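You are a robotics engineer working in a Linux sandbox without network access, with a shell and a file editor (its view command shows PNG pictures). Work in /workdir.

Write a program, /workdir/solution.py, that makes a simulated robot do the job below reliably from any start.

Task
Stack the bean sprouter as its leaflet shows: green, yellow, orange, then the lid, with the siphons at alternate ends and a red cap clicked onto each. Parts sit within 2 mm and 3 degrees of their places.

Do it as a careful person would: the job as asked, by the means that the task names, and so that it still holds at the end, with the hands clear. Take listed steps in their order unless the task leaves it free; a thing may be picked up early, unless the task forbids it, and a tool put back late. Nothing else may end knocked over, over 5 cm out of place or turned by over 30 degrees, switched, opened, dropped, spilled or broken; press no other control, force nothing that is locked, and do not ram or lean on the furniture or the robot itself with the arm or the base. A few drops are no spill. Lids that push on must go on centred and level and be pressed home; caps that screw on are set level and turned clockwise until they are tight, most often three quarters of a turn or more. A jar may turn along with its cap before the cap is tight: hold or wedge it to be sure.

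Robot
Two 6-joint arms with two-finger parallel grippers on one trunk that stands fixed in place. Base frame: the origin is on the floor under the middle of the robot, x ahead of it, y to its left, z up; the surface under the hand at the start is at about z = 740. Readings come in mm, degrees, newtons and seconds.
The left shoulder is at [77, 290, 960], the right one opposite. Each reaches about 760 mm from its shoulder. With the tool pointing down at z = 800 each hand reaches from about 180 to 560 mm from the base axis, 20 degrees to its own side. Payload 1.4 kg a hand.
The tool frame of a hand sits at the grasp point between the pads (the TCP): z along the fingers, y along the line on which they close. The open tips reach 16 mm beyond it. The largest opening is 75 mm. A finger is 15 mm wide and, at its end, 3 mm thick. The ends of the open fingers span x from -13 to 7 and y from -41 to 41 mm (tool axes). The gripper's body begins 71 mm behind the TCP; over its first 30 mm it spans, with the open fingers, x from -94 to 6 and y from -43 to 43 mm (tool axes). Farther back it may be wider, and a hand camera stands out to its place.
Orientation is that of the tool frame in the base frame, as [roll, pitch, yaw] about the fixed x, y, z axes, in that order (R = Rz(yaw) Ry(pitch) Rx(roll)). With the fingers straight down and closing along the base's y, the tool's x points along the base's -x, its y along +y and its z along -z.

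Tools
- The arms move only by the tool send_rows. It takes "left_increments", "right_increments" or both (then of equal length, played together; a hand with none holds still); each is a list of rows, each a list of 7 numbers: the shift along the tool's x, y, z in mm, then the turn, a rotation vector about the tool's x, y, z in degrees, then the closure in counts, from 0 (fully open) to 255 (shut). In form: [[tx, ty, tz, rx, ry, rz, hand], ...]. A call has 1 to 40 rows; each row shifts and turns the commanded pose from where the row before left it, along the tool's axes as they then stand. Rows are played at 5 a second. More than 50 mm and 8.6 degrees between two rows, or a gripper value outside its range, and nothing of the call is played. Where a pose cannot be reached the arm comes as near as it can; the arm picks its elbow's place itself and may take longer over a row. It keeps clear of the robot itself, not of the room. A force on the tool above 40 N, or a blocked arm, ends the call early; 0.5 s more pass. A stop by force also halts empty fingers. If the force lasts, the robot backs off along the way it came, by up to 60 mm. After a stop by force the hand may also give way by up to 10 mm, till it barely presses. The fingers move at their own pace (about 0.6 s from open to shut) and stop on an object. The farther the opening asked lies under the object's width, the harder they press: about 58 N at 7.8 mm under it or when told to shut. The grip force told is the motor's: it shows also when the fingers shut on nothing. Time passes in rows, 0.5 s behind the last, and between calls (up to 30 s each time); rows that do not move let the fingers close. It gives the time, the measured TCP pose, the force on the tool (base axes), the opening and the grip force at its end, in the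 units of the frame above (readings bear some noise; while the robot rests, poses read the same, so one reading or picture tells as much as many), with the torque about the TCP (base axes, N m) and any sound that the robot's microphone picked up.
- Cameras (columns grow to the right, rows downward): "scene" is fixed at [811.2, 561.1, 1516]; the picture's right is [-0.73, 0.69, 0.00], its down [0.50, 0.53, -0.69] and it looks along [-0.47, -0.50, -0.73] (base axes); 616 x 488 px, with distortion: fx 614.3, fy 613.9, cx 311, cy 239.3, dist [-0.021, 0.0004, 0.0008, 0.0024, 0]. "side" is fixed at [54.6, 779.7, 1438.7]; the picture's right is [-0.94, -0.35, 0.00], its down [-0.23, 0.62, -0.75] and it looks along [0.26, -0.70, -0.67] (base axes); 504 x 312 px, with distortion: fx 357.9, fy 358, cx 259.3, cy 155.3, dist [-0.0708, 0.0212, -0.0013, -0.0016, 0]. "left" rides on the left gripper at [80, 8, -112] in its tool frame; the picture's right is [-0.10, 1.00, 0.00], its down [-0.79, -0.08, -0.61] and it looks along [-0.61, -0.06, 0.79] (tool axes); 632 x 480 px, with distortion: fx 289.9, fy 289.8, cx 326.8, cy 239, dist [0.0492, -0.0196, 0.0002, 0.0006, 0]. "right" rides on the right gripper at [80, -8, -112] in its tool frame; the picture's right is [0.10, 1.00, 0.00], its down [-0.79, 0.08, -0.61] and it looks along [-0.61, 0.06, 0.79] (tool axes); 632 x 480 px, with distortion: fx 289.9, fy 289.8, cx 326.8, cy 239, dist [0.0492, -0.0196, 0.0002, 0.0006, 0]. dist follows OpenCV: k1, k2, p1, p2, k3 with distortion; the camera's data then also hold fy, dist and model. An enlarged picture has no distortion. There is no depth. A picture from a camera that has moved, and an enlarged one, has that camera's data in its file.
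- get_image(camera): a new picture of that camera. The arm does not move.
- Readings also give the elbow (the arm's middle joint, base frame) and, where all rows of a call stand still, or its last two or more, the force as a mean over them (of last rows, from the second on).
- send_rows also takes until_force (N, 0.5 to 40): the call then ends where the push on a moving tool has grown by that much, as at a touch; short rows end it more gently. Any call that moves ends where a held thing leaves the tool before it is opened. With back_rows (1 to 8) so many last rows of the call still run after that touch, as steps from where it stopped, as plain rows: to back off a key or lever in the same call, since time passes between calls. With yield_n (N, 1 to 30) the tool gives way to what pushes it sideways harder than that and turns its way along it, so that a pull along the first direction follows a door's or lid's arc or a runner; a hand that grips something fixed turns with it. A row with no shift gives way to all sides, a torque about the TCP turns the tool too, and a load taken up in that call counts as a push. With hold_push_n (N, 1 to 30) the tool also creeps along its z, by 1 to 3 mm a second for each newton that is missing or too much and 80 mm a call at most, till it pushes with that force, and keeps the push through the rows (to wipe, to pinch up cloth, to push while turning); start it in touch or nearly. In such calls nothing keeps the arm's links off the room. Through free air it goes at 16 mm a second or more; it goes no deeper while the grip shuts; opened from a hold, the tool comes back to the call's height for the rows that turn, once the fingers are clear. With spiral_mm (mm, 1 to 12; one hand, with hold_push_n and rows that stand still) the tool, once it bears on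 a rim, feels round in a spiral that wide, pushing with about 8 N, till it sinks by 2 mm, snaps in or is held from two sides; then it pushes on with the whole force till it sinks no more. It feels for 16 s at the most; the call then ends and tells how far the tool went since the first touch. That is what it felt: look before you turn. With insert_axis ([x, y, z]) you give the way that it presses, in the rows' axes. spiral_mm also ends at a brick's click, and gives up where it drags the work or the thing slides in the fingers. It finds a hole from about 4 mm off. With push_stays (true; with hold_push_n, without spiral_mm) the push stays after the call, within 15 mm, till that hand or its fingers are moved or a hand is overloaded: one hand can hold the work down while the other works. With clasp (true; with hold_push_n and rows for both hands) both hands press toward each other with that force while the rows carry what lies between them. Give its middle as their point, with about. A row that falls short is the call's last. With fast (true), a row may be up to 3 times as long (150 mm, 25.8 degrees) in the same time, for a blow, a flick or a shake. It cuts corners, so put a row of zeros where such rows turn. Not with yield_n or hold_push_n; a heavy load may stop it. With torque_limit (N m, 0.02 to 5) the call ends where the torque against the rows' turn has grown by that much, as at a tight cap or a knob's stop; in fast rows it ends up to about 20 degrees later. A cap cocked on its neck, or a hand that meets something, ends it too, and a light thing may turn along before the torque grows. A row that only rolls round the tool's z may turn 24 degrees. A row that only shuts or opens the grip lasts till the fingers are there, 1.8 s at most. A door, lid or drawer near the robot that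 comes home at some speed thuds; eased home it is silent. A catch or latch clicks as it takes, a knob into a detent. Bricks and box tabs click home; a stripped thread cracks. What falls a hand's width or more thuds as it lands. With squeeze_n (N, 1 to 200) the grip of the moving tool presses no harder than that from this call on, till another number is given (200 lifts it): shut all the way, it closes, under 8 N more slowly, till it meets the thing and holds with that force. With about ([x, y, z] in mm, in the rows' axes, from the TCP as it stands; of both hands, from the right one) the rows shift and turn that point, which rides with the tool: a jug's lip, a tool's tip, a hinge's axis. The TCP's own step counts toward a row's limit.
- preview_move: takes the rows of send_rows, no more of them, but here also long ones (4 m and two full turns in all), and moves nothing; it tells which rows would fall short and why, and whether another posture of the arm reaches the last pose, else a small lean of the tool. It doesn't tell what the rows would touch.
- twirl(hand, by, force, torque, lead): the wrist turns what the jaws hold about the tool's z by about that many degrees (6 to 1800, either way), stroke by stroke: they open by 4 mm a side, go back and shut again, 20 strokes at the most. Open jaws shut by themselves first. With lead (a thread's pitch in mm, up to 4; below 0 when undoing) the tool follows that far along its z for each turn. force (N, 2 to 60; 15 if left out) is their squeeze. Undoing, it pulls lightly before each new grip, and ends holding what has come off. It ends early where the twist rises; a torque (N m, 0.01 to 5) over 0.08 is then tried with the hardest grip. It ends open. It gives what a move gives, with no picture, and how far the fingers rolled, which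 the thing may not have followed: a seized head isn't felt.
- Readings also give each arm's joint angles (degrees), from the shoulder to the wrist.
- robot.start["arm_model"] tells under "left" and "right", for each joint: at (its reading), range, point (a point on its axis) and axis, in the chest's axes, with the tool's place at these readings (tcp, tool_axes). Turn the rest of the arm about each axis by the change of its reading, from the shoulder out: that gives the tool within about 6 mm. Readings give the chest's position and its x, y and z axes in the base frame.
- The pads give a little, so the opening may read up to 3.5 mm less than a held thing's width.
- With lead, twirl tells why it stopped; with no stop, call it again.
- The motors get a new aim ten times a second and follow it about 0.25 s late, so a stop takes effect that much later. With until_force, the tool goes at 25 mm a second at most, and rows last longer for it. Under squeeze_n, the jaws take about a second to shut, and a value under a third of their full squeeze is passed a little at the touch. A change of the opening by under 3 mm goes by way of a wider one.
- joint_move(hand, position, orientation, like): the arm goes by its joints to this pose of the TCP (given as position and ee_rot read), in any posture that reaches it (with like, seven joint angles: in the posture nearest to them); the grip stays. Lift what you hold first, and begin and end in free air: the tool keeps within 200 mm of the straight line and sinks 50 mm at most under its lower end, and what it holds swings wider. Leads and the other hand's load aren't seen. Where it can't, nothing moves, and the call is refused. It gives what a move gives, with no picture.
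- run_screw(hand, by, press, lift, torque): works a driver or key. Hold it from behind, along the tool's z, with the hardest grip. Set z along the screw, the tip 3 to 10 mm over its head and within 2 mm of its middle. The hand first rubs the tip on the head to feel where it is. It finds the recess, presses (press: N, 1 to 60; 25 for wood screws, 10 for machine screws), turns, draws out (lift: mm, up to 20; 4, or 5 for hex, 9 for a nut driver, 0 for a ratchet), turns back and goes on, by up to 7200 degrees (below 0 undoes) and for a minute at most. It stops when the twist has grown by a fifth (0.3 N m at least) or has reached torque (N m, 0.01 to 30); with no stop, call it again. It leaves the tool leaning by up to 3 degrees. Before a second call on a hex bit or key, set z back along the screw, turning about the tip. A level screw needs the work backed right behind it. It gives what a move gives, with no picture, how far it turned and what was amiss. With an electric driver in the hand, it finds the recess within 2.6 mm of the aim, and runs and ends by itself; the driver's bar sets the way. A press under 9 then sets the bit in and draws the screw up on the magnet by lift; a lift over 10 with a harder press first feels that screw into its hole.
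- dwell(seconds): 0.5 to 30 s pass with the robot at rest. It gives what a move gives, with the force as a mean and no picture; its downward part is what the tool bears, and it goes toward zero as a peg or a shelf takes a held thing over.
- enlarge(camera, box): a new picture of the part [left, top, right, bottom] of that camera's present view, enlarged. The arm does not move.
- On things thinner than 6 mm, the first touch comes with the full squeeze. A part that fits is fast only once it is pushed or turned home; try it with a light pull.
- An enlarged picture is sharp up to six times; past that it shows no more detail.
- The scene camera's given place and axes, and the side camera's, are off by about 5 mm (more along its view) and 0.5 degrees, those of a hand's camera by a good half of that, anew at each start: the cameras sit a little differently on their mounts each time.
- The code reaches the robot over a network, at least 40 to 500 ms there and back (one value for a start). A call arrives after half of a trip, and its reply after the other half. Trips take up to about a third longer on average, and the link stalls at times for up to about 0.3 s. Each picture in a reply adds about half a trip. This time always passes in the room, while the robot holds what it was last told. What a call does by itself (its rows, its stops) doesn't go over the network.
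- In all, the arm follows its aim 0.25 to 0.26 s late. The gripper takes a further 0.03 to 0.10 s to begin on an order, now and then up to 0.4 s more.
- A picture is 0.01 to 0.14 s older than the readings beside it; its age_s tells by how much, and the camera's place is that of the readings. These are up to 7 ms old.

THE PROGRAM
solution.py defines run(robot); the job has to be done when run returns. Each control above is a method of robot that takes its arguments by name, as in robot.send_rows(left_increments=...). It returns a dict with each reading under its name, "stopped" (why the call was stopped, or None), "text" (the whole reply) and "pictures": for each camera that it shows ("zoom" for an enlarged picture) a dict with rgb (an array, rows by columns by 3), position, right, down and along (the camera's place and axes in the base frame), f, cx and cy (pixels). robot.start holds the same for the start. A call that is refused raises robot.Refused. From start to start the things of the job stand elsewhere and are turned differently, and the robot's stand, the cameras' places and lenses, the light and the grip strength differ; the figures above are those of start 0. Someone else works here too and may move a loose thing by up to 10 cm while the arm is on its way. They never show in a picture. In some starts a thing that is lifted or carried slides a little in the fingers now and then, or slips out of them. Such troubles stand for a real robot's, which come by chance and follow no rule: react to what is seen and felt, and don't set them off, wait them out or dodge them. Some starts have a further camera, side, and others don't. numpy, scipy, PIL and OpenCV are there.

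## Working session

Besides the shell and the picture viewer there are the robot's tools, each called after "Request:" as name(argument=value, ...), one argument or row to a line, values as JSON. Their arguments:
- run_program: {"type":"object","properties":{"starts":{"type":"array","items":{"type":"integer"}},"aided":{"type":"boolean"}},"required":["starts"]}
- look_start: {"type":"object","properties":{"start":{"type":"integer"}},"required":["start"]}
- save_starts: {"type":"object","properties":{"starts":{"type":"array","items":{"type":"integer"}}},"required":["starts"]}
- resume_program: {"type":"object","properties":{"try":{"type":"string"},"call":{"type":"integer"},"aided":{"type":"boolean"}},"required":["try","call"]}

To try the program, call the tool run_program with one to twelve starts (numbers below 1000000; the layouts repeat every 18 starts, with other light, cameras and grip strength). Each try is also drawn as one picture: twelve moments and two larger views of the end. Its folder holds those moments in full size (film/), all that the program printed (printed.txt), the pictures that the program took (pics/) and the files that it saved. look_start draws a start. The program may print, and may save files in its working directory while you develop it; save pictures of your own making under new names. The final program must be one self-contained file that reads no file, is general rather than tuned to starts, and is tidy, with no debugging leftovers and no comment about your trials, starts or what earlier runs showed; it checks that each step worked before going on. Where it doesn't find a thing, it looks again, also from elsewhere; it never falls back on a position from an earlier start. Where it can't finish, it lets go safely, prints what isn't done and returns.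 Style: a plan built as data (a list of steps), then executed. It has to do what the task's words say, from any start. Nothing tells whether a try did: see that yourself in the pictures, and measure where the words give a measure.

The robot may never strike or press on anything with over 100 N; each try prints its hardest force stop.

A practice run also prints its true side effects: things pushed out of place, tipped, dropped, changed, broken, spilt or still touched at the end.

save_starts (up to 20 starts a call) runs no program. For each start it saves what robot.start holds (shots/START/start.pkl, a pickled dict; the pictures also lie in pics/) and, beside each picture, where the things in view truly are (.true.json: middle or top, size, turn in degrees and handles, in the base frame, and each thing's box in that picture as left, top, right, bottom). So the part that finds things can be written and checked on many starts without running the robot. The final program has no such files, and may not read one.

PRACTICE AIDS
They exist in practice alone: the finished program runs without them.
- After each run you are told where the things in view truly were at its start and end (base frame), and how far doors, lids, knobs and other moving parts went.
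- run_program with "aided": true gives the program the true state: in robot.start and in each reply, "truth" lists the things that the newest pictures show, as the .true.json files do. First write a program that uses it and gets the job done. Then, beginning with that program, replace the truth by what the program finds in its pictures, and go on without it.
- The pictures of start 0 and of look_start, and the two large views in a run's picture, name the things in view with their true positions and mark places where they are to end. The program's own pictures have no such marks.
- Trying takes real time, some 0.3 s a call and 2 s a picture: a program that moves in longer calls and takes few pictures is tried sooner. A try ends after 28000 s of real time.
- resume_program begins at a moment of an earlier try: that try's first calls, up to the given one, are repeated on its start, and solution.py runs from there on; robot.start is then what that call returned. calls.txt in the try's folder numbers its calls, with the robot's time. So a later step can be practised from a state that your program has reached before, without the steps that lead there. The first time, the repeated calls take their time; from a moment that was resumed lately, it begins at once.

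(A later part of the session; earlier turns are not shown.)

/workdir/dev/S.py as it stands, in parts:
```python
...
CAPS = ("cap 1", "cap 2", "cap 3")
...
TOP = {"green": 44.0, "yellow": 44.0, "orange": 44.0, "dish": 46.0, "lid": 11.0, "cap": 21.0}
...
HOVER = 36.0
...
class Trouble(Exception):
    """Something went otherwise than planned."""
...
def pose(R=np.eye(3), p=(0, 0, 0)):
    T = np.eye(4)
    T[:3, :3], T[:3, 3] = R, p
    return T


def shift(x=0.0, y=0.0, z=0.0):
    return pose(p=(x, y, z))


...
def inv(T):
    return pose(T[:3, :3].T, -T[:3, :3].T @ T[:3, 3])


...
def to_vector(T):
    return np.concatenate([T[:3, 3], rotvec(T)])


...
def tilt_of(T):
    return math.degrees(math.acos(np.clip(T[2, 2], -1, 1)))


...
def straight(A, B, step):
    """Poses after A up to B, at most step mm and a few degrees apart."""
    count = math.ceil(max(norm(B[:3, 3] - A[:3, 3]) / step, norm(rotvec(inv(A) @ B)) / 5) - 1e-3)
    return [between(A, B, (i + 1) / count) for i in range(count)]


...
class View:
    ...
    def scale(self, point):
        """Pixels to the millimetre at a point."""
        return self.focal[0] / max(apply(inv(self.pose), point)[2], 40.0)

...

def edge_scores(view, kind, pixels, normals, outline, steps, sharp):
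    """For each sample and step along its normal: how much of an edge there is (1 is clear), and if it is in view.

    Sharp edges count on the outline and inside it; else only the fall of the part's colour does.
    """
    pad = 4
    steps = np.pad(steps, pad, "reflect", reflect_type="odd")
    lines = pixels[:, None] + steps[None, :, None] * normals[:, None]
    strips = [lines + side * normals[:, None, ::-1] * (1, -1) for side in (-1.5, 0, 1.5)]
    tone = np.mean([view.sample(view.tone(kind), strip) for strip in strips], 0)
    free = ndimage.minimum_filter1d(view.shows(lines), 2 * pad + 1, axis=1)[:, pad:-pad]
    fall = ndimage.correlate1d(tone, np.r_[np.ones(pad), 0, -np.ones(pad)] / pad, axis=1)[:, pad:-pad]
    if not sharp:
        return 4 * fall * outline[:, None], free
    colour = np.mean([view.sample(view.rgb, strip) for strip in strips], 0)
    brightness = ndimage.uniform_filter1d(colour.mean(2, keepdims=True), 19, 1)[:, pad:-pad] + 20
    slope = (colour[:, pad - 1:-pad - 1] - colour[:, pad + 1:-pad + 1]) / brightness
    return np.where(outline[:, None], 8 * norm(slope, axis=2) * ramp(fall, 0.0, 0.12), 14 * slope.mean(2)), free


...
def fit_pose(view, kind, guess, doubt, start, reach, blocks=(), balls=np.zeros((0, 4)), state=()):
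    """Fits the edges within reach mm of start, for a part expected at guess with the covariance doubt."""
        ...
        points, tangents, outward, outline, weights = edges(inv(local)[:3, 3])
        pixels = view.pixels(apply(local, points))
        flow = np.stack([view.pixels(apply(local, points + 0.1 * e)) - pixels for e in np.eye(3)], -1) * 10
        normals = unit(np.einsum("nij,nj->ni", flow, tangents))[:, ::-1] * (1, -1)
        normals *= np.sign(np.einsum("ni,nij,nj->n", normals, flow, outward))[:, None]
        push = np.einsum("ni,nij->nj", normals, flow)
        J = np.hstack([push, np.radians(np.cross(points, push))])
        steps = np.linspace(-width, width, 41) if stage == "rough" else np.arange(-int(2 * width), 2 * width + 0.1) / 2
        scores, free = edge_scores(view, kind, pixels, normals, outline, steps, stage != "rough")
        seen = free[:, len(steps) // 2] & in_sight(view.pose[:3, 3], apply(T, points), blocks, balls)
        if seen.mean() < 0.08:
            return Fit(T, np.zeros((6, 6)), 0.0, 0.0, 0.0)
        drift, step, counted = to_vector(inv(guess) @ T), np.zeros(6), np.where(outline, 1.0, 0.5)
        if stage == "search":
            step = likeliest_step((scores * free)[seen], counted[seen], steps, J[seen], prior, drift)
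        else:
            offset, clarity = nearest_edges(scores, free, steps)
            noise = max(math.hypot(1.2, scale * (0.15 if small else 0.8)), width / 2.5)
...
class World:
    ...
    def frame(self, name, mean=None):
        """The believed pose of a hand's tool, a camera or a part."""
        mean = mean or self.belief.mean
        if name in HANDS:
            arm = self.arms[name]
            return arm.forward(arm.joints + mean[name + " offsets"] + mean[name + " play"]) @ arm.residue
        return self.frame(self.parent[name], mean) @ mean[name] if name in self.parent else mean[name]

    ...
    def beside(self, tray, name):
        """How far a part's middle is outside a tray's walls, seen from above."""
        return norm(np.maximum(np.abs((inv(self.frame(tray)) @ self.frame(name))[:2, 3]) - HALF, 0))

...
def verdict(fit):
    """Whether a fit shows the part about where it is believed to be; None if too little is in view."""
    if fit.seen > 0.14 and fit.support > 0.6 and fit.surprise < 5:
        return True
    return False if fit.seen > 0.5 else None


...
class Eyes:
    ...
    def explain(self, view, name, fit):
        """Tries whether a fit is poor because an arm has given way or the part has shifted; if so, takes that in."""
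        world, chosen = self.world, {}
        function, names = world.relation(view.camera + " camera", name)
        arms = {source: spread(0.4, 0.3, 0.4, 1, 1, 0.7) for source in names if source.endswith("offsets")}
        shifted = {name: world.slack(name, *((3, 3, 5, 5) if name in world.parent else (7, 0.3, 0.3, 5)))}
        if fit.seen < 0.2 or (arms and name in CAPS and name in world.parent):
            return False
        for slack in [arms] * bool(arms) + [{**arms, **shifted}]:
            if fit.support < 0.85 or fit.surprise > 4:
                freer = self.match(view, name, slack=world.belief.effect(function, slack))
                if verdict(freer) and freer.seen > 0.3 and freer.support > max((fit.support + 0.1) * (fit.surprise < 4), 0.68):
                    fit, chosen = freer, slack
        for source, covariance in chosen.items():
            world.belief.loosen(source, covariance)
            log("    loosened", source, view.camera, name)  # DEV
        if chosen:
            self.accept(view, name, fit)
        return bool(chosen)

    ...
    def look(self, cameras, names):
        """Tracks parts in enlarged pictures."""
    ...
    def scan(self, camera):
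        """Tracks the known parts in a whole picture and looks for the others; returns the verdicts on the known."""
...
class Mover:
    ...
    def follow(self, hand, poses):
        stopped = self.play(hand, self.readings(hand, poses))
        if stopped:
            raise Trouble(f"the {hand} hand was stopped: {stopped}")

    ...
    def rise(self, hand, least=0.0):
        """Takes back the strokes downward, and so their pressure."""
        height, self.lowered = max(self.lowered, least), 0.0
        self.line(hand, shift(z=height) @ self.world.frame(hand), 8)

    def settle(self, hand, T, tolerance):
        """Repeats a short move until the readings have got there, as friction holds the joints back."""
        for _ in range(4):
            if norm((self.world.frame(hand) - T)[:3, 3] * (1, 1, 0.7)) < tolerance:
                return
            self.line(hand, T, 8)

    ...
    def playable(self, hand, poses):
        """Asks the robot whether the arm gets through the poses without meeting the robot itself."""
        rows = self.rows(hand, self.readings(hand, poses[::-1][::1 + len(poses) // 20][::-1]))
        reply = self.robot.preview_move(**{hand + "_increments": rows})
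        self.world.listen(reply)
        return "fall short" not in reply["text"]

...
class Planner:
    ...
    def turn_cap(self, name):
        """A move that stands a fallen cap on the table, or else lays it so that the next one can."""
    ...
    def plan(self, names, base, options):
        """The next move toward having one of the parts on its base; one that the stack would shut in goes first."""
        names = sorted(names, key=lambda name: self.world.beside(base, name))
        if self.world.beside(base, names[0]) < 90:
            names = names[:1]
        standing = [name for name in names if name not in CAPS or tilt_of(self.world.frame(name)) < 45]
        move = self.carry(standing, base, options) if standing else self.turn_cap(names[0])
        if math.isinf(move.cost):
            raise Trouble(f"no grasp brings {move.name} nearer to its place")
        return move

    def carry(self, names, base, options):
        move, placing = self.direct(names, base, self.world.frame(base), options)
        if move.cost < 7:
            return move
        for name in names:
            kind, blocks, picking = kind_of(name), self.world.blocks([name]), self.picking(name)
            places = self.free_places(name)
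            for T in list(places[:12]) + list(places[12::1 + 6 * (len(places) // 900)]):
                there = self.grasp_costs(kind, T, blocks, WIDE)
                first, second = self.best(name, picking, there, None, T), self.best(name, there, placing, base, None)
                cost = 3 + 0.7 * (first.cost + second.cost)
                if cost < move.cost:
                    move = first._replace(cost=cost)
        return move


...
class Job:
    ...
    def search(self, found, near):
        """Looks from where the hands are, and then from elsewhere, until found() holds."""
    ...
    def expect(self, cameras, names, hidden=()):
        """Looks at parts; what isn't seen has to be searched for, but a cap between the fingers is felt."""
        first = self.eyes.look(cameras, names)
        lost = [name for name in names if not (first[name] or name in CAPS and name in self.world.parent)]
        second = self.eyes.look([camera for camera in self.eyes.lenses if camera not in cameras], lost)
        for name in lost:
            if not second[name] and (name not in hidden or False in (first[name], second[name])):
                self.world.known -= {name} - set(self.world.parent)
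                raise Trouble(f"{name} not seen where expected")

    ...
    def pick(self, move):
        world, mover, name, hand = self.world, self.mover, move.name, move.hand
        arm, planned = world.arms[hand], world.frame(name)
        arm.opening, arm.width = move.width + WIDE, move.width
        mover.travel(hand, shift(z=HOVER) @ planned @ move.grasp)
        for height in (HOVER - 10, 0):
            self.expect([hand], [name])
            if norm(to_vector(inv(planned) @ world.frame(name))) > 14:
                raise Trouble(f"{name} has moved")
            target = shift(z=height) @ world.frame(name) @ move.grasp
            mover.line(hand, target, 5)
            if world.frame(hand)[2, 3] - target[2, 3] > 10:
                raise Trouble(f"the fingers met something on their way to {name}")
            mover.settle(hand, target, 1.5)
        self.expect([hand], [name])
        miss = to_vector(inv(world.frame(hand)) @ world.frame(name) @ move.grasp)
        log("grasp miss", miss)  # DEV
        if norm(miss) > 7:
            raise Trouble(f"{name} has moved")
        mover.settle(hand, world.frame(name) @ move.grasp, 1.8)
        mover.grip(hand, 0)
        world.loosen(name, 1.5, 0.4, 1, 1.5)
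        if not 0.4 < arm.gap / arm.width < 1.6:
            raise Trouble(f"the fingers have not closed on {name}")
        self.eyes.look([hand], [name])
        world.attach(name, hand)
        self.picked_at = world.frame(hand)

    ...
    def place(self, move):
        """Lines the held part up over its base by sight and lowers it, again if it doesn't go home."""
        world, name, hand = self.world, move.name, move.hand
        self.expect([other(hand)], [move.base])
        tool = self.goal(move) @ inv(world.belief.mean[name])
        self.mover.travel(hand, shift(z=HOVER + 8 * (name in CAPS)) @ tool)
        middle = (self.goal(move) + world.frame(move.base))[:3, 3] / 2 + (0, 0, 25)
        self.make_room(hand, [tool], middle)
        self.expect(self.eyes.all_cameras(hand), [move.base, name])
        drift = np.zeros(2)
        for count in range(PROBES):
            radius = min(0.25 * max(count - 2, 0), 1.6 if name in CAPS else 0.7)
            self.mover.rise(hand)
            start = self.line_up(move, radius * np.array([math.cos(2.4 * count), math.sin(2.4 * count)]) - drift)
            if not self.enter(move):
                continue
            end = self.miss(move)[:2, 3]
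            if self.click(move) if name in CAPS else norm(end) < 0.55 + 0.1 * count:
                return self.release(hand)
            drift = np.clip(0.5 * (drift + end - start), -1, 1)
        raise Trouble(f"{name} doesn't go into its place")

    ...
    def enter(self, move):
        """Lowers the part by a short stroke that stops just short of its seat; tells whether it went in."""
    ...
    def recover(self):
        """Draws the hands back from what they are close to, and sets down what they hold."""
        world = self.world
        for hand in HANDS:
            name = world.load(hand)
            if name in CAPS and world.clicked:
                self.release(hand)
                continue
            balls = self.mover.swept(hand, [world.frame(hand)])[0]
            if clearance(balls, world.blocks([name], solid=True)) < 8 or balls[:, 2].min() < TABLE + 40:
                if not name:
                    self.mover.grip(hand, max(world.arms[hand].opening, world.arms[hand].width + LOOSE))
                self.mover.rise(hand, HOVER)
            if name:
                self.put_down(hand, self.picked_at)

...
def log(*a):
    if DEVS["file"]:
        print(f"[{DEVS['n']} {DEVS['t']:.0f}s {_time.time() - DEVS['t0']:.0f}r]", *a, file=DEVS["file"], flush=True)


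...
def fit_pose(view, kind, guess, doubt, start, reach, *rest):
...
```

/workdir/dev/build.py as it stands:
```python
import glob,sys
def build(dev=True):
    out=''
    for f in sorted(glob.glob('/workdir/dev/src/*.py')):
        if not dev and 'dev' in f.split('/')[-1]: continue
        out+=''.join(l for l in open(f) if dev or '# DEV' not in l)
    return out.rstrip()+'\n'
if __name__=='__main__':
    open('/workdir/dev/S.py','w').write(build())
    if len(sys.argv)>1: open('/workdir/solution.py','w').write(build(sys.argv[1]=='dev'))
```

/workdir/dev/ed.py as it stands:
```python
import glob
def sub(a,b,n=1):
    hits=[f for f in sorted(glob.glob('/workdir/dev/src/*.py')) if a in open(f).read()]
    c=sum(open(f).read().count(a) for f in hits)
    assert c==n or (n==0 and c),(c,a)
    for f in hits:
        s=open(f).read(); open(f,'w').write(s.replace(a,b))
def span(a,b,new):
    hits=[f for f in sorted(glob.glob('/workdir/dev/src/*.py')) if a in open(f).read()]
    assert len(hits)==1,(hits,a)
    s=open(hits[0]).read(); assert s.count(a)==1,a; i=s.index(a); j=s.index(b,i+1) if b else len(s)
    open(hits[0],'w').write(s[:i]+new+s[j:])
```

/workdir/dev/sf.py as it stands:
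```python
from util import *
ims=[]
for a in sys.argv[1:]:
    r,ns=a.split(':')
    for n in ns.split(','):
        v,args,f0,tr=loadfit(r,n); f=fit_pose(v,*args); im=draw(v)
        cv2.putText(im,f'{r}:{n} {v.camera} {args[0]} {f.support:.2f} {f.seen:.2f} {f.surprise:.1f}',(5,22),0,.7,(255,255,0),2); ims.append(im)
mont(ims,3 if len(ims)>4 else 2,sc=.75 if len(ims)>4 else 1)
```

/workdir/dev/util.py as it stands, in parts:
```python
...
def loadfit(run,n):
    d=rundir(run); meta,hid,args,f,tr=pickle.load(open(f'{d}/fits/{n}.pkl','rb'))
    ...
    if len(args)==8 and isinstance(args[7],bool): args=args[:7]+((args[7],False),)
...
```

```bash
cd /workdir/dev; python3 - <<'EOF'
from ed import *
# glare
sub('''def edge_scores(view, kind, pixels, normals, outline, steps, sharp):''','''def edge_scores(view, kind, pixels, normals, outline, glossy, steps, sharp):''')
sub('''    Sharp edges count on the outline and inside it; else only the fall of the part's colour does.
''','''    Sharp edges count on the outline and inside it; else only the fall of the part's colour does.
    A glossy face may glare, so that at its edge the colour rises instead.
''')
sub('''    if not sharp:
        return 4 * fall''','''    fall[glossy] = np.abs(fall[glossy])
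    if not sharp:
        return 4 * fall''')
sub('''        scores, free = edge_scores(view, kind, pixels, normals, outline, steps, stage != "rough")
''','''        glossy = (kind == "cap") & (points[:, 2] == TOP["cap"])
        scores, free = edge_scores(view, kind, pixels, normals, outline, glossy, steps, stage != "rough")
''')
sub('''        if fit.seen < 0.2 or (arms and name in CAPS and name in world.parent):
            return False
''','''        held_cap = name in CAPS and name in world.parent
        if fit.seen < 0.2 or (arms and held_cap):
            return False
''')
sub('''                if verdict(freer) and freer.seen > 0.3 and freer.support > max((fit.support + 0.1) * (fit.surprise < 4), 0.68):
''','''                needed = max((fit.support + 0.1) * (fit.surprise < 4), 0.8 if held_cap else 0.68)
                if verdict(freer) and freer.seen > 0.3 and freer.support > needed:
''')
# escape
sub('''    def settle(self, hand, T, tolerance):''','''    def retreat(self, hand):
        """Rises, slanting away from the robot's body as far as it takes to get past it."""
        now = self.world.frame(hand)
        ways = [straight(now, shift(ahead, 0, max(self.lowered, HOVER)) @ now, 8) for ahead in (0, 15, 30, 60)]
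        self.lowered = 0.0
        self.follow(hand, next((way for way in ways if self.playable(hand, way)), ways[-1]))

    def settle(self, hand, T, tolerance):''')
sub('''                self.mover.rise(hand, HOVER)
''','''                self.mover.retreat(hand)
''')
# hidden while grasping
sub('''        second = self.eyes.look([camera for camera in self.eyes.lenses if camera not in cameras], lost)
''','''        second = self.eyes.look([camera for camera in self.eyes.lenses if camera not in cameras], lost)
        if lost:
            self.eyes.scan(cameras[0])
''')
sub('''            self.expect([hand], [name])
            if norm(to_vector(inv(planned)''','''            self.expect([hand], [name], hidden=[name])
            if norm(to_vector(inv(planned)''')
sub('''        self.expect([hand], [name])
        miss = to_vector(inv(world.frame(hand))''','''        self.expect([hand], [name], hidden=[name])
        miss = to_vector(inv(world.frame(hand))''')
sub('''            if not self.enter(move):
                continue
''','''            if norm(start) > 3.5 or not self.enter(move):
                continue
''')
span('''        if self.world.beside(base, names[0]) < 90:''','''    def carry(self''','''        standing = [name for name in names if name not in CAPS or tilt_of(self.world.frame(name)) < 45]
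        urgent = [name for name in names if self.world.beside(base, name) < 90]
        for group in filter(None, [*zip(urgent), standing, *zip(names)]):
            move = self.carry(group, base, options) if group[0] in standing else self.turn_cap(group[0])
            if math.isfinite(move.cost):
                return move
        raise Trouble(f"no grasp brings {names[0]} nearer to its place")

''')
EOF
python3 build.py; python3 - <<'EOF'
from util import *
import re,os
from multiprocessing import Pool
L=[]
for r in glob.glob('/workdir/runs/02[678]_*'):
    name=str(int(os.path.basename(r)[:3]))+'_'+r.split('start')[1]
    for l in open(r+'/log.txt'):
        m=re.search(r'fit#(\d+) (\w+) cap sup',l)
        if m: L.append((name,int(m[1])))
print(len(L))
def f(a):
    try: v,args,f0,tr=loadfit(*a)
    except Exception as e: return None
    f=fit_pose(v,*args); return a,f0.support,f.support,f0.seen,norm((f.pose-f0.pose)[:3,3]),v.scale(f.pose[:3,3])
with Pool(2) as P: R=[r for r in P.map(f,L[::2]) if r]
A=np.array([r[1:] for r in R])
print(len(A),A[:,0].mean(),A[:,1].mean(),(A[:,1]-A[:,0]>.1).sum(),(A[:,1]-A[:,0]<-.1).sum())
g=(A[:,0]>.85); print('moved good',(A[g,3]>.3).sum(),(A[g,3]>1).sum(),g.sum())
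print([(r[0],round(r[1],2),round(r[2],2),round(r[4],1)) for r in R if r[1]>.85 and r[4]>1][:12])
EOF
```

```text
1969
985 0.7662102297622522 0.7792699775075299 68 18
moved good 46 8 523
[(('27_3', 223), np.float64(0.89), np.float64(0.75), np.float64(1.2)), (('28_31', 14), np.float64(0.98), np.float64(0.96), np.float64(1.2)), (('26_0', 347), np.float64(0.88), np.float64(0.85), np.float64(1.2)), (('26_1', 13), np.float64(0.95), np.float64(0.98), np.float64(4.7)), (('28_27', 268), np.float64(0.96), np.float64(0.76), np.float64(1.5)), (('28_24', 16), np.float64(0.87), np.float64(0.92), np.float64(1.3)), (('28_24', 637), np.float64(0.91), np.float64(0.96), np.float64(1.3)), (('26_2', 1367), np.float64(0.89), np.float64(1.0), np.float64(1.1))]
```

```bash
cd /workdir/dev; python3 sf.py 28_25:721,742 27_3:223 28_27:268 28_24:637 26_2:1367
```

```text
(no output)
```

View /workdir/pics/a.png

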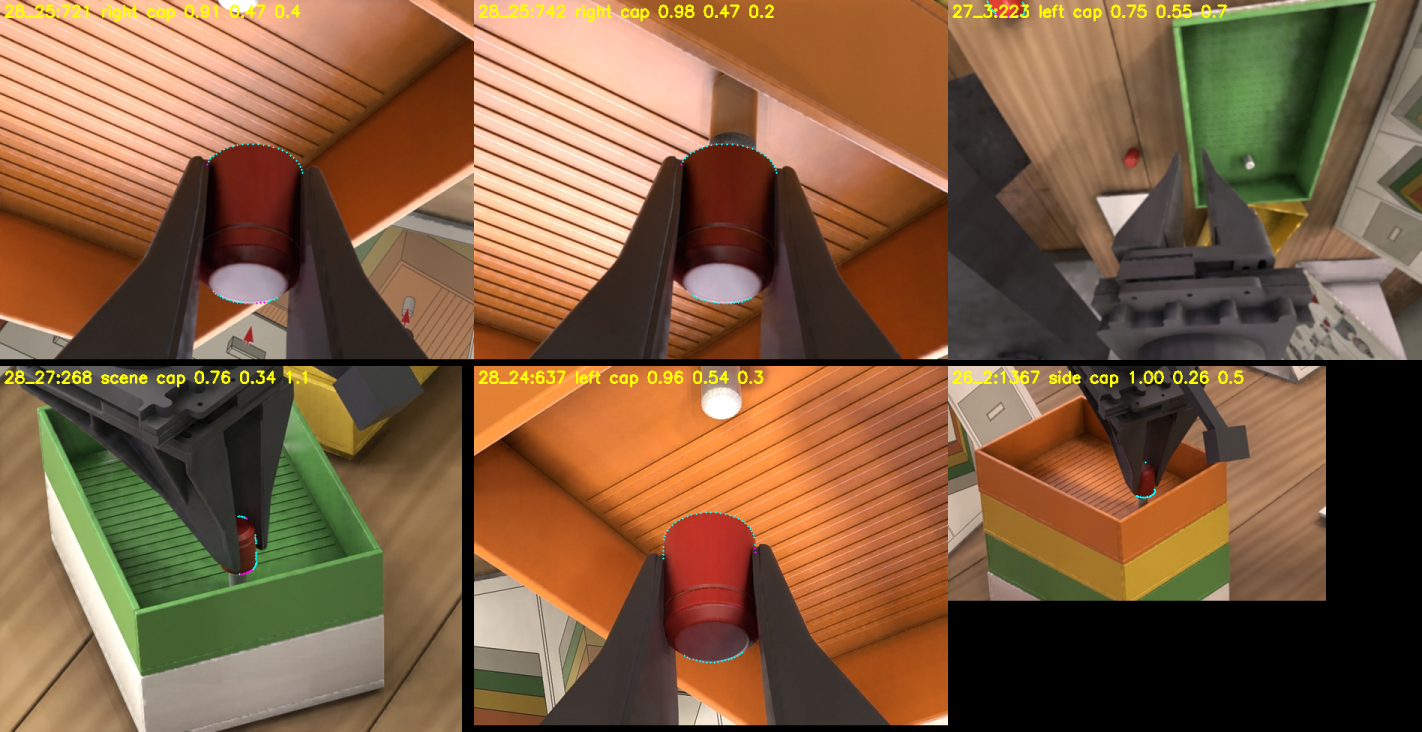

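```bash
cd /workdir/dev; python3 build.py dev; timeout 560 python3 kin.py 1 2 | tail -5
```

```text
18 runs 17/1 gL1 ~ cR2 yR1 ~ cR2 oL1 ~ cR3 lR1 12s
```

Request:
run_program(
  starts=[25,30,35,36,37,38,39,40,41,42,43,44],
  aided=true,
)

```text
start 25: the program ran to its end; ended at 718 s after 682 calls; force stops 0; side effects: none; picture: runs/029_start25/film.png
truly, at the start (base frame, mm): sprouter drip dish middle [504.0, -66.0, 763.0], turned -14.0 degrees; green seed tray middle [375.0, 230.0, 762.0], turned -95.0 degrees; yellow seed tray middle [580.0, -237.0, 762.0], turned -9.0 degrees; orange seed tray middle [535.0, 211.0, 762.0], turned -88.0 degrees; sprouter lid middle [353.0, -317.0, 756.0], turned 91.0 degrees; siphon cap middle [336.0, 70.0, 750.0], turned -157.0 degrees; siphon cap middle [340.0, 24.0, 750.0], turned -123.0 degrees; siphon cap middle [358.0, -150.0, 750.0], turned 54.0 degrees; cone disc middle [364.0, -475.0, 771.0], turned -90.0 degrees; cone disc middle [454.0, -475.0, 771.0], turned -90.0 degrees; cone disc middle [364.0, -570.0, 771.0], turned -90.0 degrees; red sealing ring middle [554.0, -470.0, 761.0], turned -90.0 degrees; cone disc middle [454.0, -570.0, 771.0], turned -90.0 degrees; drying board middle [464.0, -570.0, 760.0], turned -90.0 degrees; drum hood middle [554.0, -570.0, 777.0], turned -90.0 degrees; cone disc middle [364.0, -665.0, 771.0], turned -90.0 degrees
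truly, at the end (base frame, mm): sprouter drip dish middle [504.0, -66.0, 763.0], turned -14.0 degrees; green seed tray middle [505.0, -65.0, 800.0], turned 166.0 degrees; yellow seed tray middle [505.0, -65.0, 836.0], turned -14.0 degrees; orange seed tray middle [504.0, -64.0, 872.0], turned 165.0 degrees; sprouter lid middle [504.0, -63.0, 902.0], turned 165.0 degrees; siphon cap middle [464.0, -53.0, 873.0], turned 161.0 degrees; siphon cap middle [545.0, -75.0, 837.0], turned -135.0 degrees; siphon cap middle [464.0, -55.0, 801.0], turned -110.0 degrees; sprouter leaflet middle [777.0, 44.0, 873.0], turned -89.0 degrees; cone disc middle [454.0, -475.0, 771.0], turned -90.0 degrees; cone disc middle [364.0, -475.0, 771.0], turned -90.0 degrees; red sealing ring middle [554.0, -470.0, 761.0], turned -90.0 degrees
The sprouter is stacked.

start 30: the program ran to its end; ended at 442 s after 448 calls; force stops 0; side effects: none; picture: runs/029_start30/film.png
truly, at the start (base frame, mm): sprouter drip dish middle [515.0, 235.0, 763.0], turned -93.0 degrees; green seed tray middle [323.0, 369.0, 762.0], turned 48.0 degrees; yellow seed tray middle [535.0, -12.0, 762.0], turned 83.0 degrees; orange seed tray middle [515.0, 413.0, 762.0], turned 98.0 degrees; sprouter lid middle [350.0, -135.0, 756.0], turned 117.0 degrees; siphon cap middle [417.0, 247.0, 750.0], turned -96.0 degrees; siphon cap middle [529.0, 128.0, 750.0], turned -67.0 degrees; siphon cap middle [286.0, 122.0, 750.0], turned 157.0 degrees; cone disc middle [314.0, -325.0, 771.0], turned -90.0 degrees; cone disc middle [404.0, -325.0, 771.0], turned -90.0 degrees; sprouter leaflet middle [748.0, 178.0, 873.0], turned -83.0 degrees; red sealing ring middle [504.0, -320.0, 761.0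], turned -90.0 degrees; cone disc middle [314.0, -420.0, 771.0], turned -90.0 degrees; cone disc middle [404.0, -420.0, 771.0], turned -90.0 degrees
truly, at the end (base frame, mm): sprouter drip dish middle [515.0, 235.0, 763.0], turned -93.0 degrees; green seed tray middle [515.0, 235.0, 800.0], turned -93.0 degrees; yellow seed tray middle [515.0, 236.0, 836.0], turned 87.0 degrees; orange seed tray middle [515.0, 235.0, 872.0], turned -93.0 degrees; sprouter lid middle [515.0, 235.0, 902.0], turned 87.0 degrees; siphon cap middle [518.0, 277.0, 837.0], turned -68.0 degrees; siphon cap middle [513.0, 193.0, 873.0], turned -160.0 degrees; sprouter leaflet middle [748.0, 178.0, 873.0], turned -83.0 degrees
The sprouter is stacked.

start 35: the program ran to its end; ended at 578 s after 606 calls; force stops 0; side effects: none; picture: runs/029_start35/film.png
truly, at the start (base frame, mm): sprouter drip dish middle [384.0, -4.0, 763.0], turned -63.0 degrees; green seed tray middle [289.0, 234.0, 762.0], turned 14.0 degrees; yellow seed tray middle [479.0, -204.0, 762.0], turned -90.0 degrees; orange seed tray middle [465.0, 296.0, 762.0], turned -101.0 degrees; sprouter lid middle [319.0, -210.0, 756.0], turned 116.0 degrees; siphon cap middle [253.0, 107.0, 750.0], turned -93.0 degrees; siphon cap middle [195.0, 48.0, 750.0], turned 104.0 degrees; siphon cap middle [205.0, -5.0, 750.0], turned 34.0 degrees; cone disc middle [264.0, -425.0, 771.0], turned -90.0 degrees; cone disc middle [354.0, -425.0, 771.0], turned -90.0 degrees; red sealing ring middle [454.0, -420.0, 761.0], turned -90.0 degrees; cone disc middle [264.0, -520.0, 771.0], turned -90.0 degrees; cone disc middle [354.0, -520.0, 771.0], turned -90.0 degrees; drying board middle [364.0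, -520.0, 760.0], turned -90.0 degrees; drum hood middle [454.0, -520.0, 777.0], turned -90.0 degrees; sprouter leaflet middle [678.0, 9.0, 873.0], turned -91.0 degrees
truly, at the end (base frame, mm): sprouter drip dish middle [385.0, -4.0, 763.0], turned -63.0 degrees; green seed tray middle [385.0, -4.0, 800.0], turned -63.0 degrees; yellow seed tray middle [386.0, -4.0, 836.0], turned 117.0 degrees; orange seed tray middle [385.0, -4.0, 872.0], turned -63.0 degrees; sprouter lid middle [385.0, -4.0, 902.0], turned 117.0 degrees; siphon cap middle [405.0, -41.0, 801.0], turned -112.0 degrees; siphon cap middle [404.0, -42.0, 873.0], turned -124.0 degrees; siphon cap middle [367.0, 33.0, 837.0], turned 16.0 degrees; sprouter leaflet middle [678.0, 9.0, 873.0], turned -91.0 degrees; cone disc middle [354.0, -425.0, 771.0], turned -90.0 degrees; red sealing ring middle [454.0, -420.0, 761.0], turned -90.0 degrees; cone disc middle [264.0, -425.0, 771.0], turned -90.0 degrees
green onto dish: green not seen where expected
The sprouter is stacked.

start 36: the program ran to its end; ended at 561 s after 572 calls; force stops 0; side effects: none; picture: runs/029_start36/film.png
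truly, at the start (base frame, mm): sprouter drip dish middle [411.0, 45.0, 763.0], turned 89.0 degrees; green seed tray middle [313.0, 353.0, 762.0], turned 70.0 degrees; yellow seed tray middle [489.0, -167.0, 762.0], turned 111.0 degrees; orange seed tray middle [542.0, 310.0, 762.0], turned -121.0 degrees; sprouter lid middle [301.0, -153.0, 756.0], turned 134.0 degrees; siphon cap middle [316.0, 200.0, 750.0], turned -49.0 degrees; siphon cap middle [267.0, 156.0, 750.0], turned 11.0 degrees; siphon cap middle [253.0, 107.0, 750.0], turned 77.0 degrees; cone disc middle [264.0, -375.0, 771.0], turned -90.0 degrees; cone disc middle [354.0, -375.0, 771.0], turned -90.0 degrees; red sealing ring middle [454.0, -370.0, 761.0], turned -90.0 degrees; cone disc middle [264.0, -470.0, 771.0], turned -90.0 degrees; cone disc middle [354.0, -470.0, 771.0], turned -90.0 degrees; drying board middle [364.0, -470.0, 760.0], turned -90.0 degrees; drum hood middle [454.0, -470.0, 777.0], turned -90.0 degrees; sprouter leaflet middle [689.0, -31.0, 873.0], turned -91.0 degrees
truly, at the end (base frame, mm): sprouter drip dish middle [412.0, 45.0, 763.0], turned 89.0 degrees; green seed tray middle [412.0, 45.0, 800.0], turned -90.0 degrees; yellow seed tray middle [412.0, 46.0, 836.0], turned 89.0 degrees; orange seed tray middle [412.0, 46.0, 872.0], turned -91.0 degrees; sprouter lid middle [412.0, 46.0, 902.0], turned 89.0 degrees; siphon cap middle [413.0, 88.0, 837.0], turned -34.0 degrees; siphon cap middle [411.0, 4.0, 873.0], turned -103.0 degrees; sprouter leaflet middle [689.0, -31.0, 873.0], turned -91.0 degrees; cone disc middle [354.0, -375.0, 771.0], turned -90.0 degrees; cone disc middle [264.0, -375.0, 771.0], turned -90.0 degrees; red sealing ring middle [454.0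, -370.0, 761.0], turned -90.0 degrees
The sprouter is stacked.

start 37: the program crashed; ended at 639 s after 515 calls; force stops 0; side effects: sp orange is still touched; picture: runs/029_start37/film.png
truly, at the start (base frame, mm): sprouter drip dish middle [476.0, -39.0, 763.0], turned -167.0 degrees; green seed tray middle [293.0, 165.0, 762.0], turned -97.0 degrees; yellow seed tray middle [440.0, -337.0, 762.0], turned 178.0 degrees; orange seed tray middle [485.0, 204.0, 762.0], turned 108.0 degrees; sprouter lid middle [307.0, -167.0, 756.0], turned -95.0 degrees; siphon cap middle [235.0, 60.0, 750.0], turned -2.0 degrees; siphon cap middle [248.0, -13.0, 750.0], turned 37.0 degrees; siphon cap middle [323.0, 7.0, 750.0], turned -93.0 degrees; cone disc middle [354.0, -475.0, 771.0], turned -90.0 degrees; cone disc middle [264.0, -475.0, 771.0], turned -90.0 degrees; red sealing ring middle [454.0, -470.0, 761.0], turned -90.0 degrees; cone disc middle [354.0, -570.0, 771.0], turned -90.0 degrees; cone disc middle [264.0, -570.0, 771.0], turned -90.0 degrees; drying board middle [364.0, -570.0, 760.0], turned -90.0 degrees; drum hood middle [454.0, -570.0, 777.0], turned -90.0 degrees; white parting disc middle [354.0, -665.0, 781.0], turned -90.0 degrees
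truly, at the end (base frame, mm): sprouter drip dish middle [476.0, -41.0, 763.0], turned -165.0 degrees; green seed tray middle [477.0, -41.0, 800.0], turned 16.0 degrees; yellow seed tray middle [477.0, -41.0, 836.0], turned -164.0 degrees; orange seed tray middle [477.0, -42.0, 875.0], turned 16.0 degrees; sprouter lid middle [307.0, -167.0, 756.0], turned -95.0 degrees; siphon cap middle [436.0, -53.0, 837.0], turned -105.0 degrees; siphon cap middle [248.0, -13.0, 750.0], turned 37.0 degrees; siphon cap middle [517.0, -30.0, 801.0], turned -123.0 degrees; sprouter leaflet middle [695.0, -36.0, 873.0], turned -96.0 degrees; cone disc middle [354.0, -475.0, 771.0], turned -90.0 degrees; red sealing ring middle [454.0, -470.0, 761.0], turned -90.0 degrees; cone disc middle [264.0, -475.0, 771.0], turned -90.0 degrees; cone disc middle [354.0, -570.0, 771.0], turned -90.0 degrees; drum hood middle [454.0, -570.0, 777.0], turned -90.0 degrees; drying board middle [364.0, -570.0, 760.0], turned -90.0 degrees; cone disc middle [264.0, -570.0, 771.0], turned -90.0 degrees
Traceback (most recent call last):
  File "solution.py", line 1887, in run
    job.perform(remaining[0])
    ~~~~~~~~~~~^^^^^^^^^^^^^^
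  File "solution.py", line 1833, in perform
    self.assemble(step)
    ~~~~~~~~~~~~~^^^^^^
  File "solution.py", line 1851, in assemble
    self.attempt(step, names)
    ~~~~~~~~~~~~^^^^^^^^^^^^^
  File "solution.py", line 1814, in attempt
    self.execute(move)
    ~~~~~~~~~~~~^^^^^^
  File "solution.py", line 1829, in execute
    self.place(move)
    ~~~~~~~~~~^^^^^^
  File "solution.py", line 1704, in place
    if norm(start) > 3.5 or not self.enter(move):
                                ~~~~~~~~~~^^^^^^
  File "solution.py", line 1733, in enter
    self.eyes.look(self.eyes.all_cameras(hand), [move.base, name])
    ~~~~~~~~~~~~~~^^^^^^^^^^^^^^^^^^^^^^^^^^^^^^^^^^^^^^^^^^^^^^^^
  File "solution.py", line 1063, in look
    view = self.take(camera, np.vstack([self.around(name) for name in boxes]))
  File "solution.py", line 959, in take
    reply = self.robot.enlarge(camera=camera, box=[int(value) for value in (*corner, *(corner + size))])
  File "solution.py", line 1929, in call
    raise RuntimeError("dev abort")
RuntimeError: dev abort

start 38: the program ran to its end; ended at 590 s after 586 calls; force stops 0; side effects: none; picture: runs/029_start38/film.png
truly, at the start (base frame, mm): sprouter drip dish middle [550.0, 111.0, 763.0], turned 176.0 degrees; green seed tray middle [401.0, 333.0, 762.0], turned 97.0 degrees; yellow seed tray middle [622.0, -164.0, 762.0], turned -5.0 degrees; orange seed tray middle [565.0, 273.0, 762.0], turned 82.0 degrees; sprouter lid middle [446.0, -177.0, 756.0], turned -91.0 degrees; siphon cap middle [434.0, 47.0, 750.0], turned 173.0 degrees; siphon cap middle [351.0, 177.0, 750.0], turned 21.0 degrees; siphon cap middle [462.0, -6.0, 750.0], turned -63.0 degrees; cone disc middle [364.0, -375.0, 771.0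], turned -90.0 degrees; cone disc middle [454.0, -375.0, 771.0], turned -90.0 degrees; cone disc middle [364.0, -470.0, 771.0], turned -90.0 degrees
truly, at the end (base frame, mm): sprouter drip dish middle [550.0, 111.0, 763.0], turned 176.0 degrees; green seed tray middle [550.0, 111.0, 800.0], turned 176.0 degrees; yellow seed tray middle [549.0, 112.0, 836.0], turned -4.0 degrees; orange seed tray middle [549.0, 112.0, 872.0], turned 176.0 degrees; sprouter lid middle [550.0, 111.0, 902.0], turned -4.0 degrees; siphon cap middle [508.0, 114.0, 801.0], turned 3.0 degrees; siphon cap middle [508.0, 115.0, 873.0], turned 15.0 degrees; siphon cap middle [591.0, 109.0, 837.0], turned -99.0 degrees; sprouter leaflet middle [805.0, 164.0, 873.0], turned -78.0 degrees
cap onto yellow: cap 3 not seen where expected
The sprouter is stacked.

start 39: the program ran to its end; ended at 493 s after 470 calls; force stops 0; side effects: none; picture: runs/029_start39/film.png
truly, at the start (base frame, mm): sprouter drip dish middle [431.0, 76.0, 763.0], turned 92.0 degrees; green seed tray middle [273.0, 393.0, 762.0], turned 43.0 degrees; yellow seed tray middle [443.0, -117.0, 762.0], turned 73.0 degrees; orange seed tray middle [520.0, 419.0, 762.0], turned -157.0 degrees; sprouter lid middle [296.0, -115.0, 756.0], turned -89.0 degrees; siphon cap middle [272.0, 204.0, 750.0], turned 0.0 degrees; siphon cap middle [241.0, 164.0, 750.0], turned -29.0 degrees; siphon cap middle [304.0, 18.0, 750.0], turned 106.0 degrees; cone disc middle [354.0, -325.0, 771.0], turned -90.0 degrees; cone disc middle [264.0, -325.0, 771.0], turned -90.0 degrees; red sealing ring middle [454.0, -320.0, 761.0], turned -90.0 degrees; cone disc middle [354.0, -420.0, 771.0], turned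 -90.0 degrees; cone disc middle [264.0, -420.0, 771.0], turned -90.0 degrees; drying board middle [364.0, -420.0, 760.0], turned -90.0 degrees; drum hood middle [454.0, -420.0, 777.0], turned -90.0 degrees; sprouter leaflet middle [671.0, 80.0, 873.0], turned -85.0 degrees
truly, at the end (base frame, mm): sprouter drip dish middle [431.0, 76.0, 763.0], turned 92.0 degrees; green seed tray middle [432.0, 76.0, 800.0], turned -88.0 degrees; yellow seed tray middle [431.0, 77.0, 836.0], turned 92.0 degrees; orange seed tray middle [431.0, 77.0, 872.0], turned -88.0 degrees; sprouter lid middle [431.0, 78.0, 902.0], turned -88.0 degrees; siphon cap middle [433.0, 35.0, 873.0], turned 62.0 degrees; siphon cap middle [430.0, 119.0, 837.0], turned -87.0 degrees; siphon cap middle [433.0, 34.0, 801.0], turned -118.0 degrees; sprouter leaflet middle [671.0, 80.0, 873.0], turned -85.0 degrees; cone disc middle [354.0, -325.0, 771.0], turned -90.0 degrees; red sealing ring middle [454.0, -320.0, 761.0], turned -90.0 degrees; cone disc middle [264.0, -325.0, 771.0], turned -90.0 degrees; drum hood middle [454.0, -420.0, 777.0], turned -90.0 degrees; cone disc middle [354.0, -420.0, 771.0], turned -90.0 degrees
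The sprouter is stacked.

start 40: the program ran to its end; ended at 704 s after 599 calls; force stops 0; side effects: none; picture: runs/029_start40/film.png
truly, at the start (base frame, mm): sprouter drip dish middle [474.0, 78.0, 763.0], turned 57.0 degrees; green seed tray middle [337.0, 329.0, 762.0], turned -48.0 degrees; yellow seed tray middle [492.0, -116.0, 762.0], turned -93.0 degrees; orange seed tray middle [522.0, 328.0, 762.0], turned 93.0 degrees; sprouter lid middle [333.0, -172.0, 756.0], turned -109.0 degrees; siphon cap middle [263.0, 93.0, 750.0], turned 89.0 degrees; siphon cap middle [306.0, 41.0, 750.0], turned 48.0 degrees; siphon cap middle [310.0, 167.0, 750.0], turned 114.0 degrees; cone disc middle [314.0, -375.0, 771.0], turned -90.0 degrees; cone disc middle [404.0, -375.0, 771.0], turned -90.0 degrees; red sealing ring middle [504.0, -370.0, 761.0], turned -90.0 degrees; cone disc middle [314.0, -470.0, 771.0], turned -90.0 degrees; cone disc middle [404.0, -470.0, 771.0], turned -90.0 degrees; sprouter leaflet middle [718.0, 130.0, 873.0], turned -96.0 degrees; drying board middle [414.0, -470.0, 760.0], turned -90.0 degrees; drum hood middle [504.0, -470.0, 777.0], turned -90.0 degrees
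truly, at the end (base frame, mm): sprouter drip dish middle [474.0, 78.0, 763.0], turned 57.0 degrees; green seed tray middle [474.0, 78.0, 800.0], turned 57.0 degrees; yellow seed tray middle [475.0, 78.0, 836.0], turned -123.0 degrees; orange seed tray middle [475.0, 79.0, 872.0], turned 58.0 degrees; sprouter lid middle [474.0, 79.0, 902.0], turned -122.0 degrees; siphon cap middle [497.0, 114.0, 873.0], turned 116.0 degrees; siphon cap middle [496.0, 114.0, 801.0], turned -30.0 degrees; siphon cap middle [452.0, 43.0, 837.0], turned -115.0 degrees; sprouter leaflet middle [718.0, 130.0, 873.0], turned -96.0 degrees; cone disc middle [404.0, -375.0, 771.0], turned -90.0 degrees; red sealing ring middle [504.0, -370.0, 761.0], turned -90.0 degrees; cone disc middle [314.0, -375.0, 771.0], turned -90.0 degrees
The sprouter is stacked.

start 41: the program ran to its end; ended at 504 s after 560 calls; force stops 0; side effects: none; picture: runs/029_start41/film.png
truly, at the start (base frame, mm): sprouter drip dish middle [455.0, 160.0, 763.0], turned 113.0 degrees; green seed tray middle [262.0, 373.0, 762.0], turned -100.0 degrees; yellow seed tray middle [488.0, -62.0, 762.0], turned 106.0 degrees; orange seed tray middle [471.0, 413.0, 762.0], turned -140.0 degrees; sprouter lid middle [282.0, -13.0, 756.0], turned 70.0 degrees; siphon cap middle [348.0, 219.0, 750.0], turned 166.0 degrees; siphon cap middle [246.0, 223.0, 750.0], turned -88.0 degrees; siphon cap middle [282.0, 111.0, 750.0], turned 22.0 degrees; cone disc middle [264.0, -275.0, 771.0], turned -90.0 degrees; cone disc middle [354.0, -275.0, 771.0], turned -90.0 degrees; red sealing ring middle [454.0, -270.0, 761.0], turned -90.0 degrees; cone disc middle [264.0, -370.0, 771.0], turned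 -90.0 degrees; sprouter leaflet middle [683.0, 240.0, 873.0], turned -91.0 degrees; cone disc middle [354.0, -370.0, 771.0], turned -90.0 degrees; drying board middle [364.0, -370.0, 760.0], turned -90.0 degrees; drum hood middle [454.0, -370.0, 777.0], turned -90.0 degrees
truly, at the end (base frame, mm): sprouter drip dish middle [455.0, 160.0, 763.0], turned 113.0 degrees; green seed tray middle [455.0, 160.0, 800.0], turned -66.0 degrees; yellow seed tray middle [455.0, 160.0, 836.0], turned 113.0 degrees; orange seed tray middle [456.0, 159.0, 872.0], turned -67.0 degrees; sprouter lid middle [457.0, 159.0, 902.0], turned 113.0 degrees; siphon cap middle [471.0, 121.0, 801.0], turned 146.0 degrees; siphon cap middle [472.0, 121.0, 873.0], turned 70.0 degrees; siphon cap middle [438.0, 198.0, 837.0], turned -89.0 degrees; sprouter leaflet middle [683.0, 240.0, 873.0], turned -91.0 degrees; cone disc middle [354.0, -275.0, 771.0], turned -90.0 degrees; red sealing ring middle [454.0, -270.0, 761.0], turned -90.0 degrees; cone disc middle [264.0, -275.0, 771.0], turned -90.0 degrees; drum hood middle [454.0, -370.0, 777.0], turned -90.0 degrees; cone disc middle [354.0, -370.0, 771.0], turned -90.0 degrees
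The sprouter is stacked.

start 42: the program ran to its end; ended at 635 s after 672 calls; force stops 0; side effects: none; picture: runs/029_start42/film.png
truly, at the start (base frame, mm): sprouter drip dish middle [533.0, 99.0, 763.0], turned -159.0 degrees; green seed tray middle [382.0, 299.0, 762.0], turned 79.0 degrees; yellow seed tray middle [572.0, -232.0, 762.0], turned 26.0 degrees; orange seed tray middle [608.0, 293.0, 762.0], turned -17.0 degrees; sprouter lid middle [383.0, -233.0, 756.0], turned 82.0 degrees; siphon cap middle [416.0, 16.0, 750.0], turned -111.0 degrees; siphon cap middle [459.0, -65.0, 750.0], turned 95.0 degrees; siphon cap middle [506.0, -59.0, 750.0], turned -46.0 degrees; cone disc middle [364.0, -425.0, 771.0], turned -90.0 degrees; cone disc middle [454.0, -425.0, 771.0], turned -90.0 degrees; red sealing ring middle [554.0, -420.0, 761.0], turned -90.0 degrees; cone disc middle [364.0, -520.0, 771.0], turned -90.0 degrees; cone disc middle [454.0, -520.0, 771.0], turned -90.0 degrees; drying board middle [464.0, -520.0, 760.0], turned -90.0 degrees; drum hood middle [554.0, -520.0, 777.0], turned -90.0 degrees
truly, at the end (base frame, mm): sprouter drip dish middle [533.0, 99.0, 763.0], turned -159.0 degrees; green seed tray middle [534.0, 99.0, 800.0], turned -159.0 degrees; yellow seed tray middle [534.0, 100.0, 836.0], turned 21.0 degrees; orange seed tray middle [534.0, 100.0, 872.0], turned -159.0 degrees; sprouter lid middle [534.0, 99.0, 902.0], turned -159.0 degrees; siphon cap middle [494.0, 85.0, 801.0], turned -60.0 degrees; siphon cap middle [495.0, 84.0, 873.0], turned 174.0 degrees; siphon cap middle [573.0, 115.0, 837.0], turned -26.0 degrees; sprouter leaflet middle [775.0, -13.0, 873.0], turned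 -89.0 degrees; cone disc middle [454.0, -425.0, 771.0], turned -90.0 degrees; red sealing ring middle [554.0, -420.0, 761.0], turned -90.0 degrees; cone disc middle [364.0, -425.0, 771.0], turned -90.0 degrees
yellow onto green: yellow has left the fingers
cap onto orange: cap 2 not seen where expected
The sprouter is stacked.

start 43: the program ran to its end; ended at 415 s after 463 calls; force stops 0; side effects: none; picture: runs/029_start43/film.png
truly, at the start (base frame, mm): sprouter drip dish middle [504.0, -66.0, 763.0], turned -14.0 degrees; green seed tray middle [375.0, 230.0, 762.0], turned -95.0 degrees; yellow seed tray middle [580.0, -237.0, 762.0], turned -9.0 degrees; orange seed tray middle [535.0, 211.0, 762.0], turned -88.0 degrees; sprouter lid middle [353.0, -317.0, 756.0], turned 91.0 degrees; siphon cap middle [336.0, 70.0, 750.0], turned -157.0 degrees; siphon cap middle [340.0, 24.0, 750.0], turned -123.0 degrees; siphon cap middle [358.0, -150.0, 750.0], turned 54.0 degrees; cone disc middle [364.0, -475.0, 771.0], turned -90.0 degrees; cone disc middle [454.0, -475.0, 771.0], turned -90.0 degrees; red sealing ring middle [554.0, -470.0, 761.0], turned -90.0 degrees; cone disc middle [364.0, -570.0, 771.0], turned -90.0 degrees; cone disc middle [454.0, -570.0, 771.0], turned -90.0 degrees; drying board middle [464.0, -570.0, 760.0], turned -90.0 degrees; drum hood middle [554.0, -570.0, 777.0], turned -90.0 degrees; cone disc middle [364.0, -665.0, 771.0], turned -90.0 degrees
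truly, at the end (base frame, mm): sprouter drip dish middle [504.0, -66.0, 763.0], turned -14.0 degrees; green seed tray middle [504.0, -65.0, 800.0], turned 166.0 degrees; yellow seed tray middle [505.0, -65.0, 836.0], turned -14.0 degrees; orange seed tray middle [504.0, -66.0, 872.0], turned 166.0 degrees; sprouter lid middle [504.0, -66.0, 902.0], turned 166.0 degrees; siphon cap middle [463.0, -55.0, 873.0], turned -125.0 degrees; siphon cap middle [545.0, -76.0, 837.0], turned 164.0 degrees; sprouter leaflet middle [777.0, 44.0, 873.0], turned -89.0 degrees; cone disc middle [454.0, -475.0, 771.0], turned -90.0 degrees; cone disc middle [364.0, -475.0, 771.0], turned -90.0 degrees; red sealing ring middle [554.0, -470.0, 761.0], turned -90.0 degrees
The sprouter is stacked.

start 44: the program ran to its end; ended at 570 s after 468 calls; force stops 0; side effects: none; picture: runs/029_start44/film.png
truly, at the start (base frame, mm): sprouter drip dish middle [449.0, 173.0, 763.0], turned -104.0 degrees; green seed tray middle [214.0, 423.0, 762.0], turned 79.0 degrees; yellow seed tray middle [435.0, -130.0, 762.0], turned -147.0 degrees; orange seed tray middle [414.0, 382.0, 762.0], turned 32.0 degrees; sprouter lid middle [230.0, -25.0, 756.0], turned 100.0 degrees; siphon cap middle [238.0, 224.0, 750.0], turned -39.0 degrees; siphon cap middle [233.0, 124.0, 750.0], turned 172.0 degrees; siphon cap middle [227.0, 179.0, 750.0], turned -49.0 degrees; cone disc middle [304.0, -325.0, 771.0], turned -90.0 degrees; red sealing ring middle [404.0, -320.0, 761.0], turned -90.0 degrees; cone disc middle [214.0, -325.0, 771.0], turned -90.0 degrees; sprouter leaflet middle [648.0, 178.0, 873.0], turned -89.0 degrees; cone disc middle [304.0, -420.0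, 771.0], turned -90.0 degrees; drum hood middle [404.0, -420.0, 777.0], turned -90.0 degrees; drying board middle [314.0, -420.0, 760.0], turned -90.0 degrees; cone disc middle [214.0, -420.0, 771.0], turned -90.0 degrees
truly, at the end (base frame, mm): sprouter drip dish middle [449.0, 173.0, 763.0], turned -104.0 degrees; green seed tray middle [449.0, 173.0, 800.0], turned 76.0 degrees; yellow seed tray middle [449.0, 173.0, 836.0], turned -104.0 degrees; orange seed tray middle [448.0, 172.0, 872.0], turned 76.0 degrees; sprouter lid middle [449.0, 172.0, 902.0], turned -104.0 degrees; siphon cap middle [459.0, 214.0, 801.0], turned -23.0 degrees; siphon cap middle [459.0, 213.0, 873.0], turned 128.0 degrees; siphon cap middle [439.0, 132.0, 837.0], turned 102.0 degrees; sprouter leaflet middle [648.0, 178.0, 873.0], turned -89.0 degrees
The sprouter is stacked.
```

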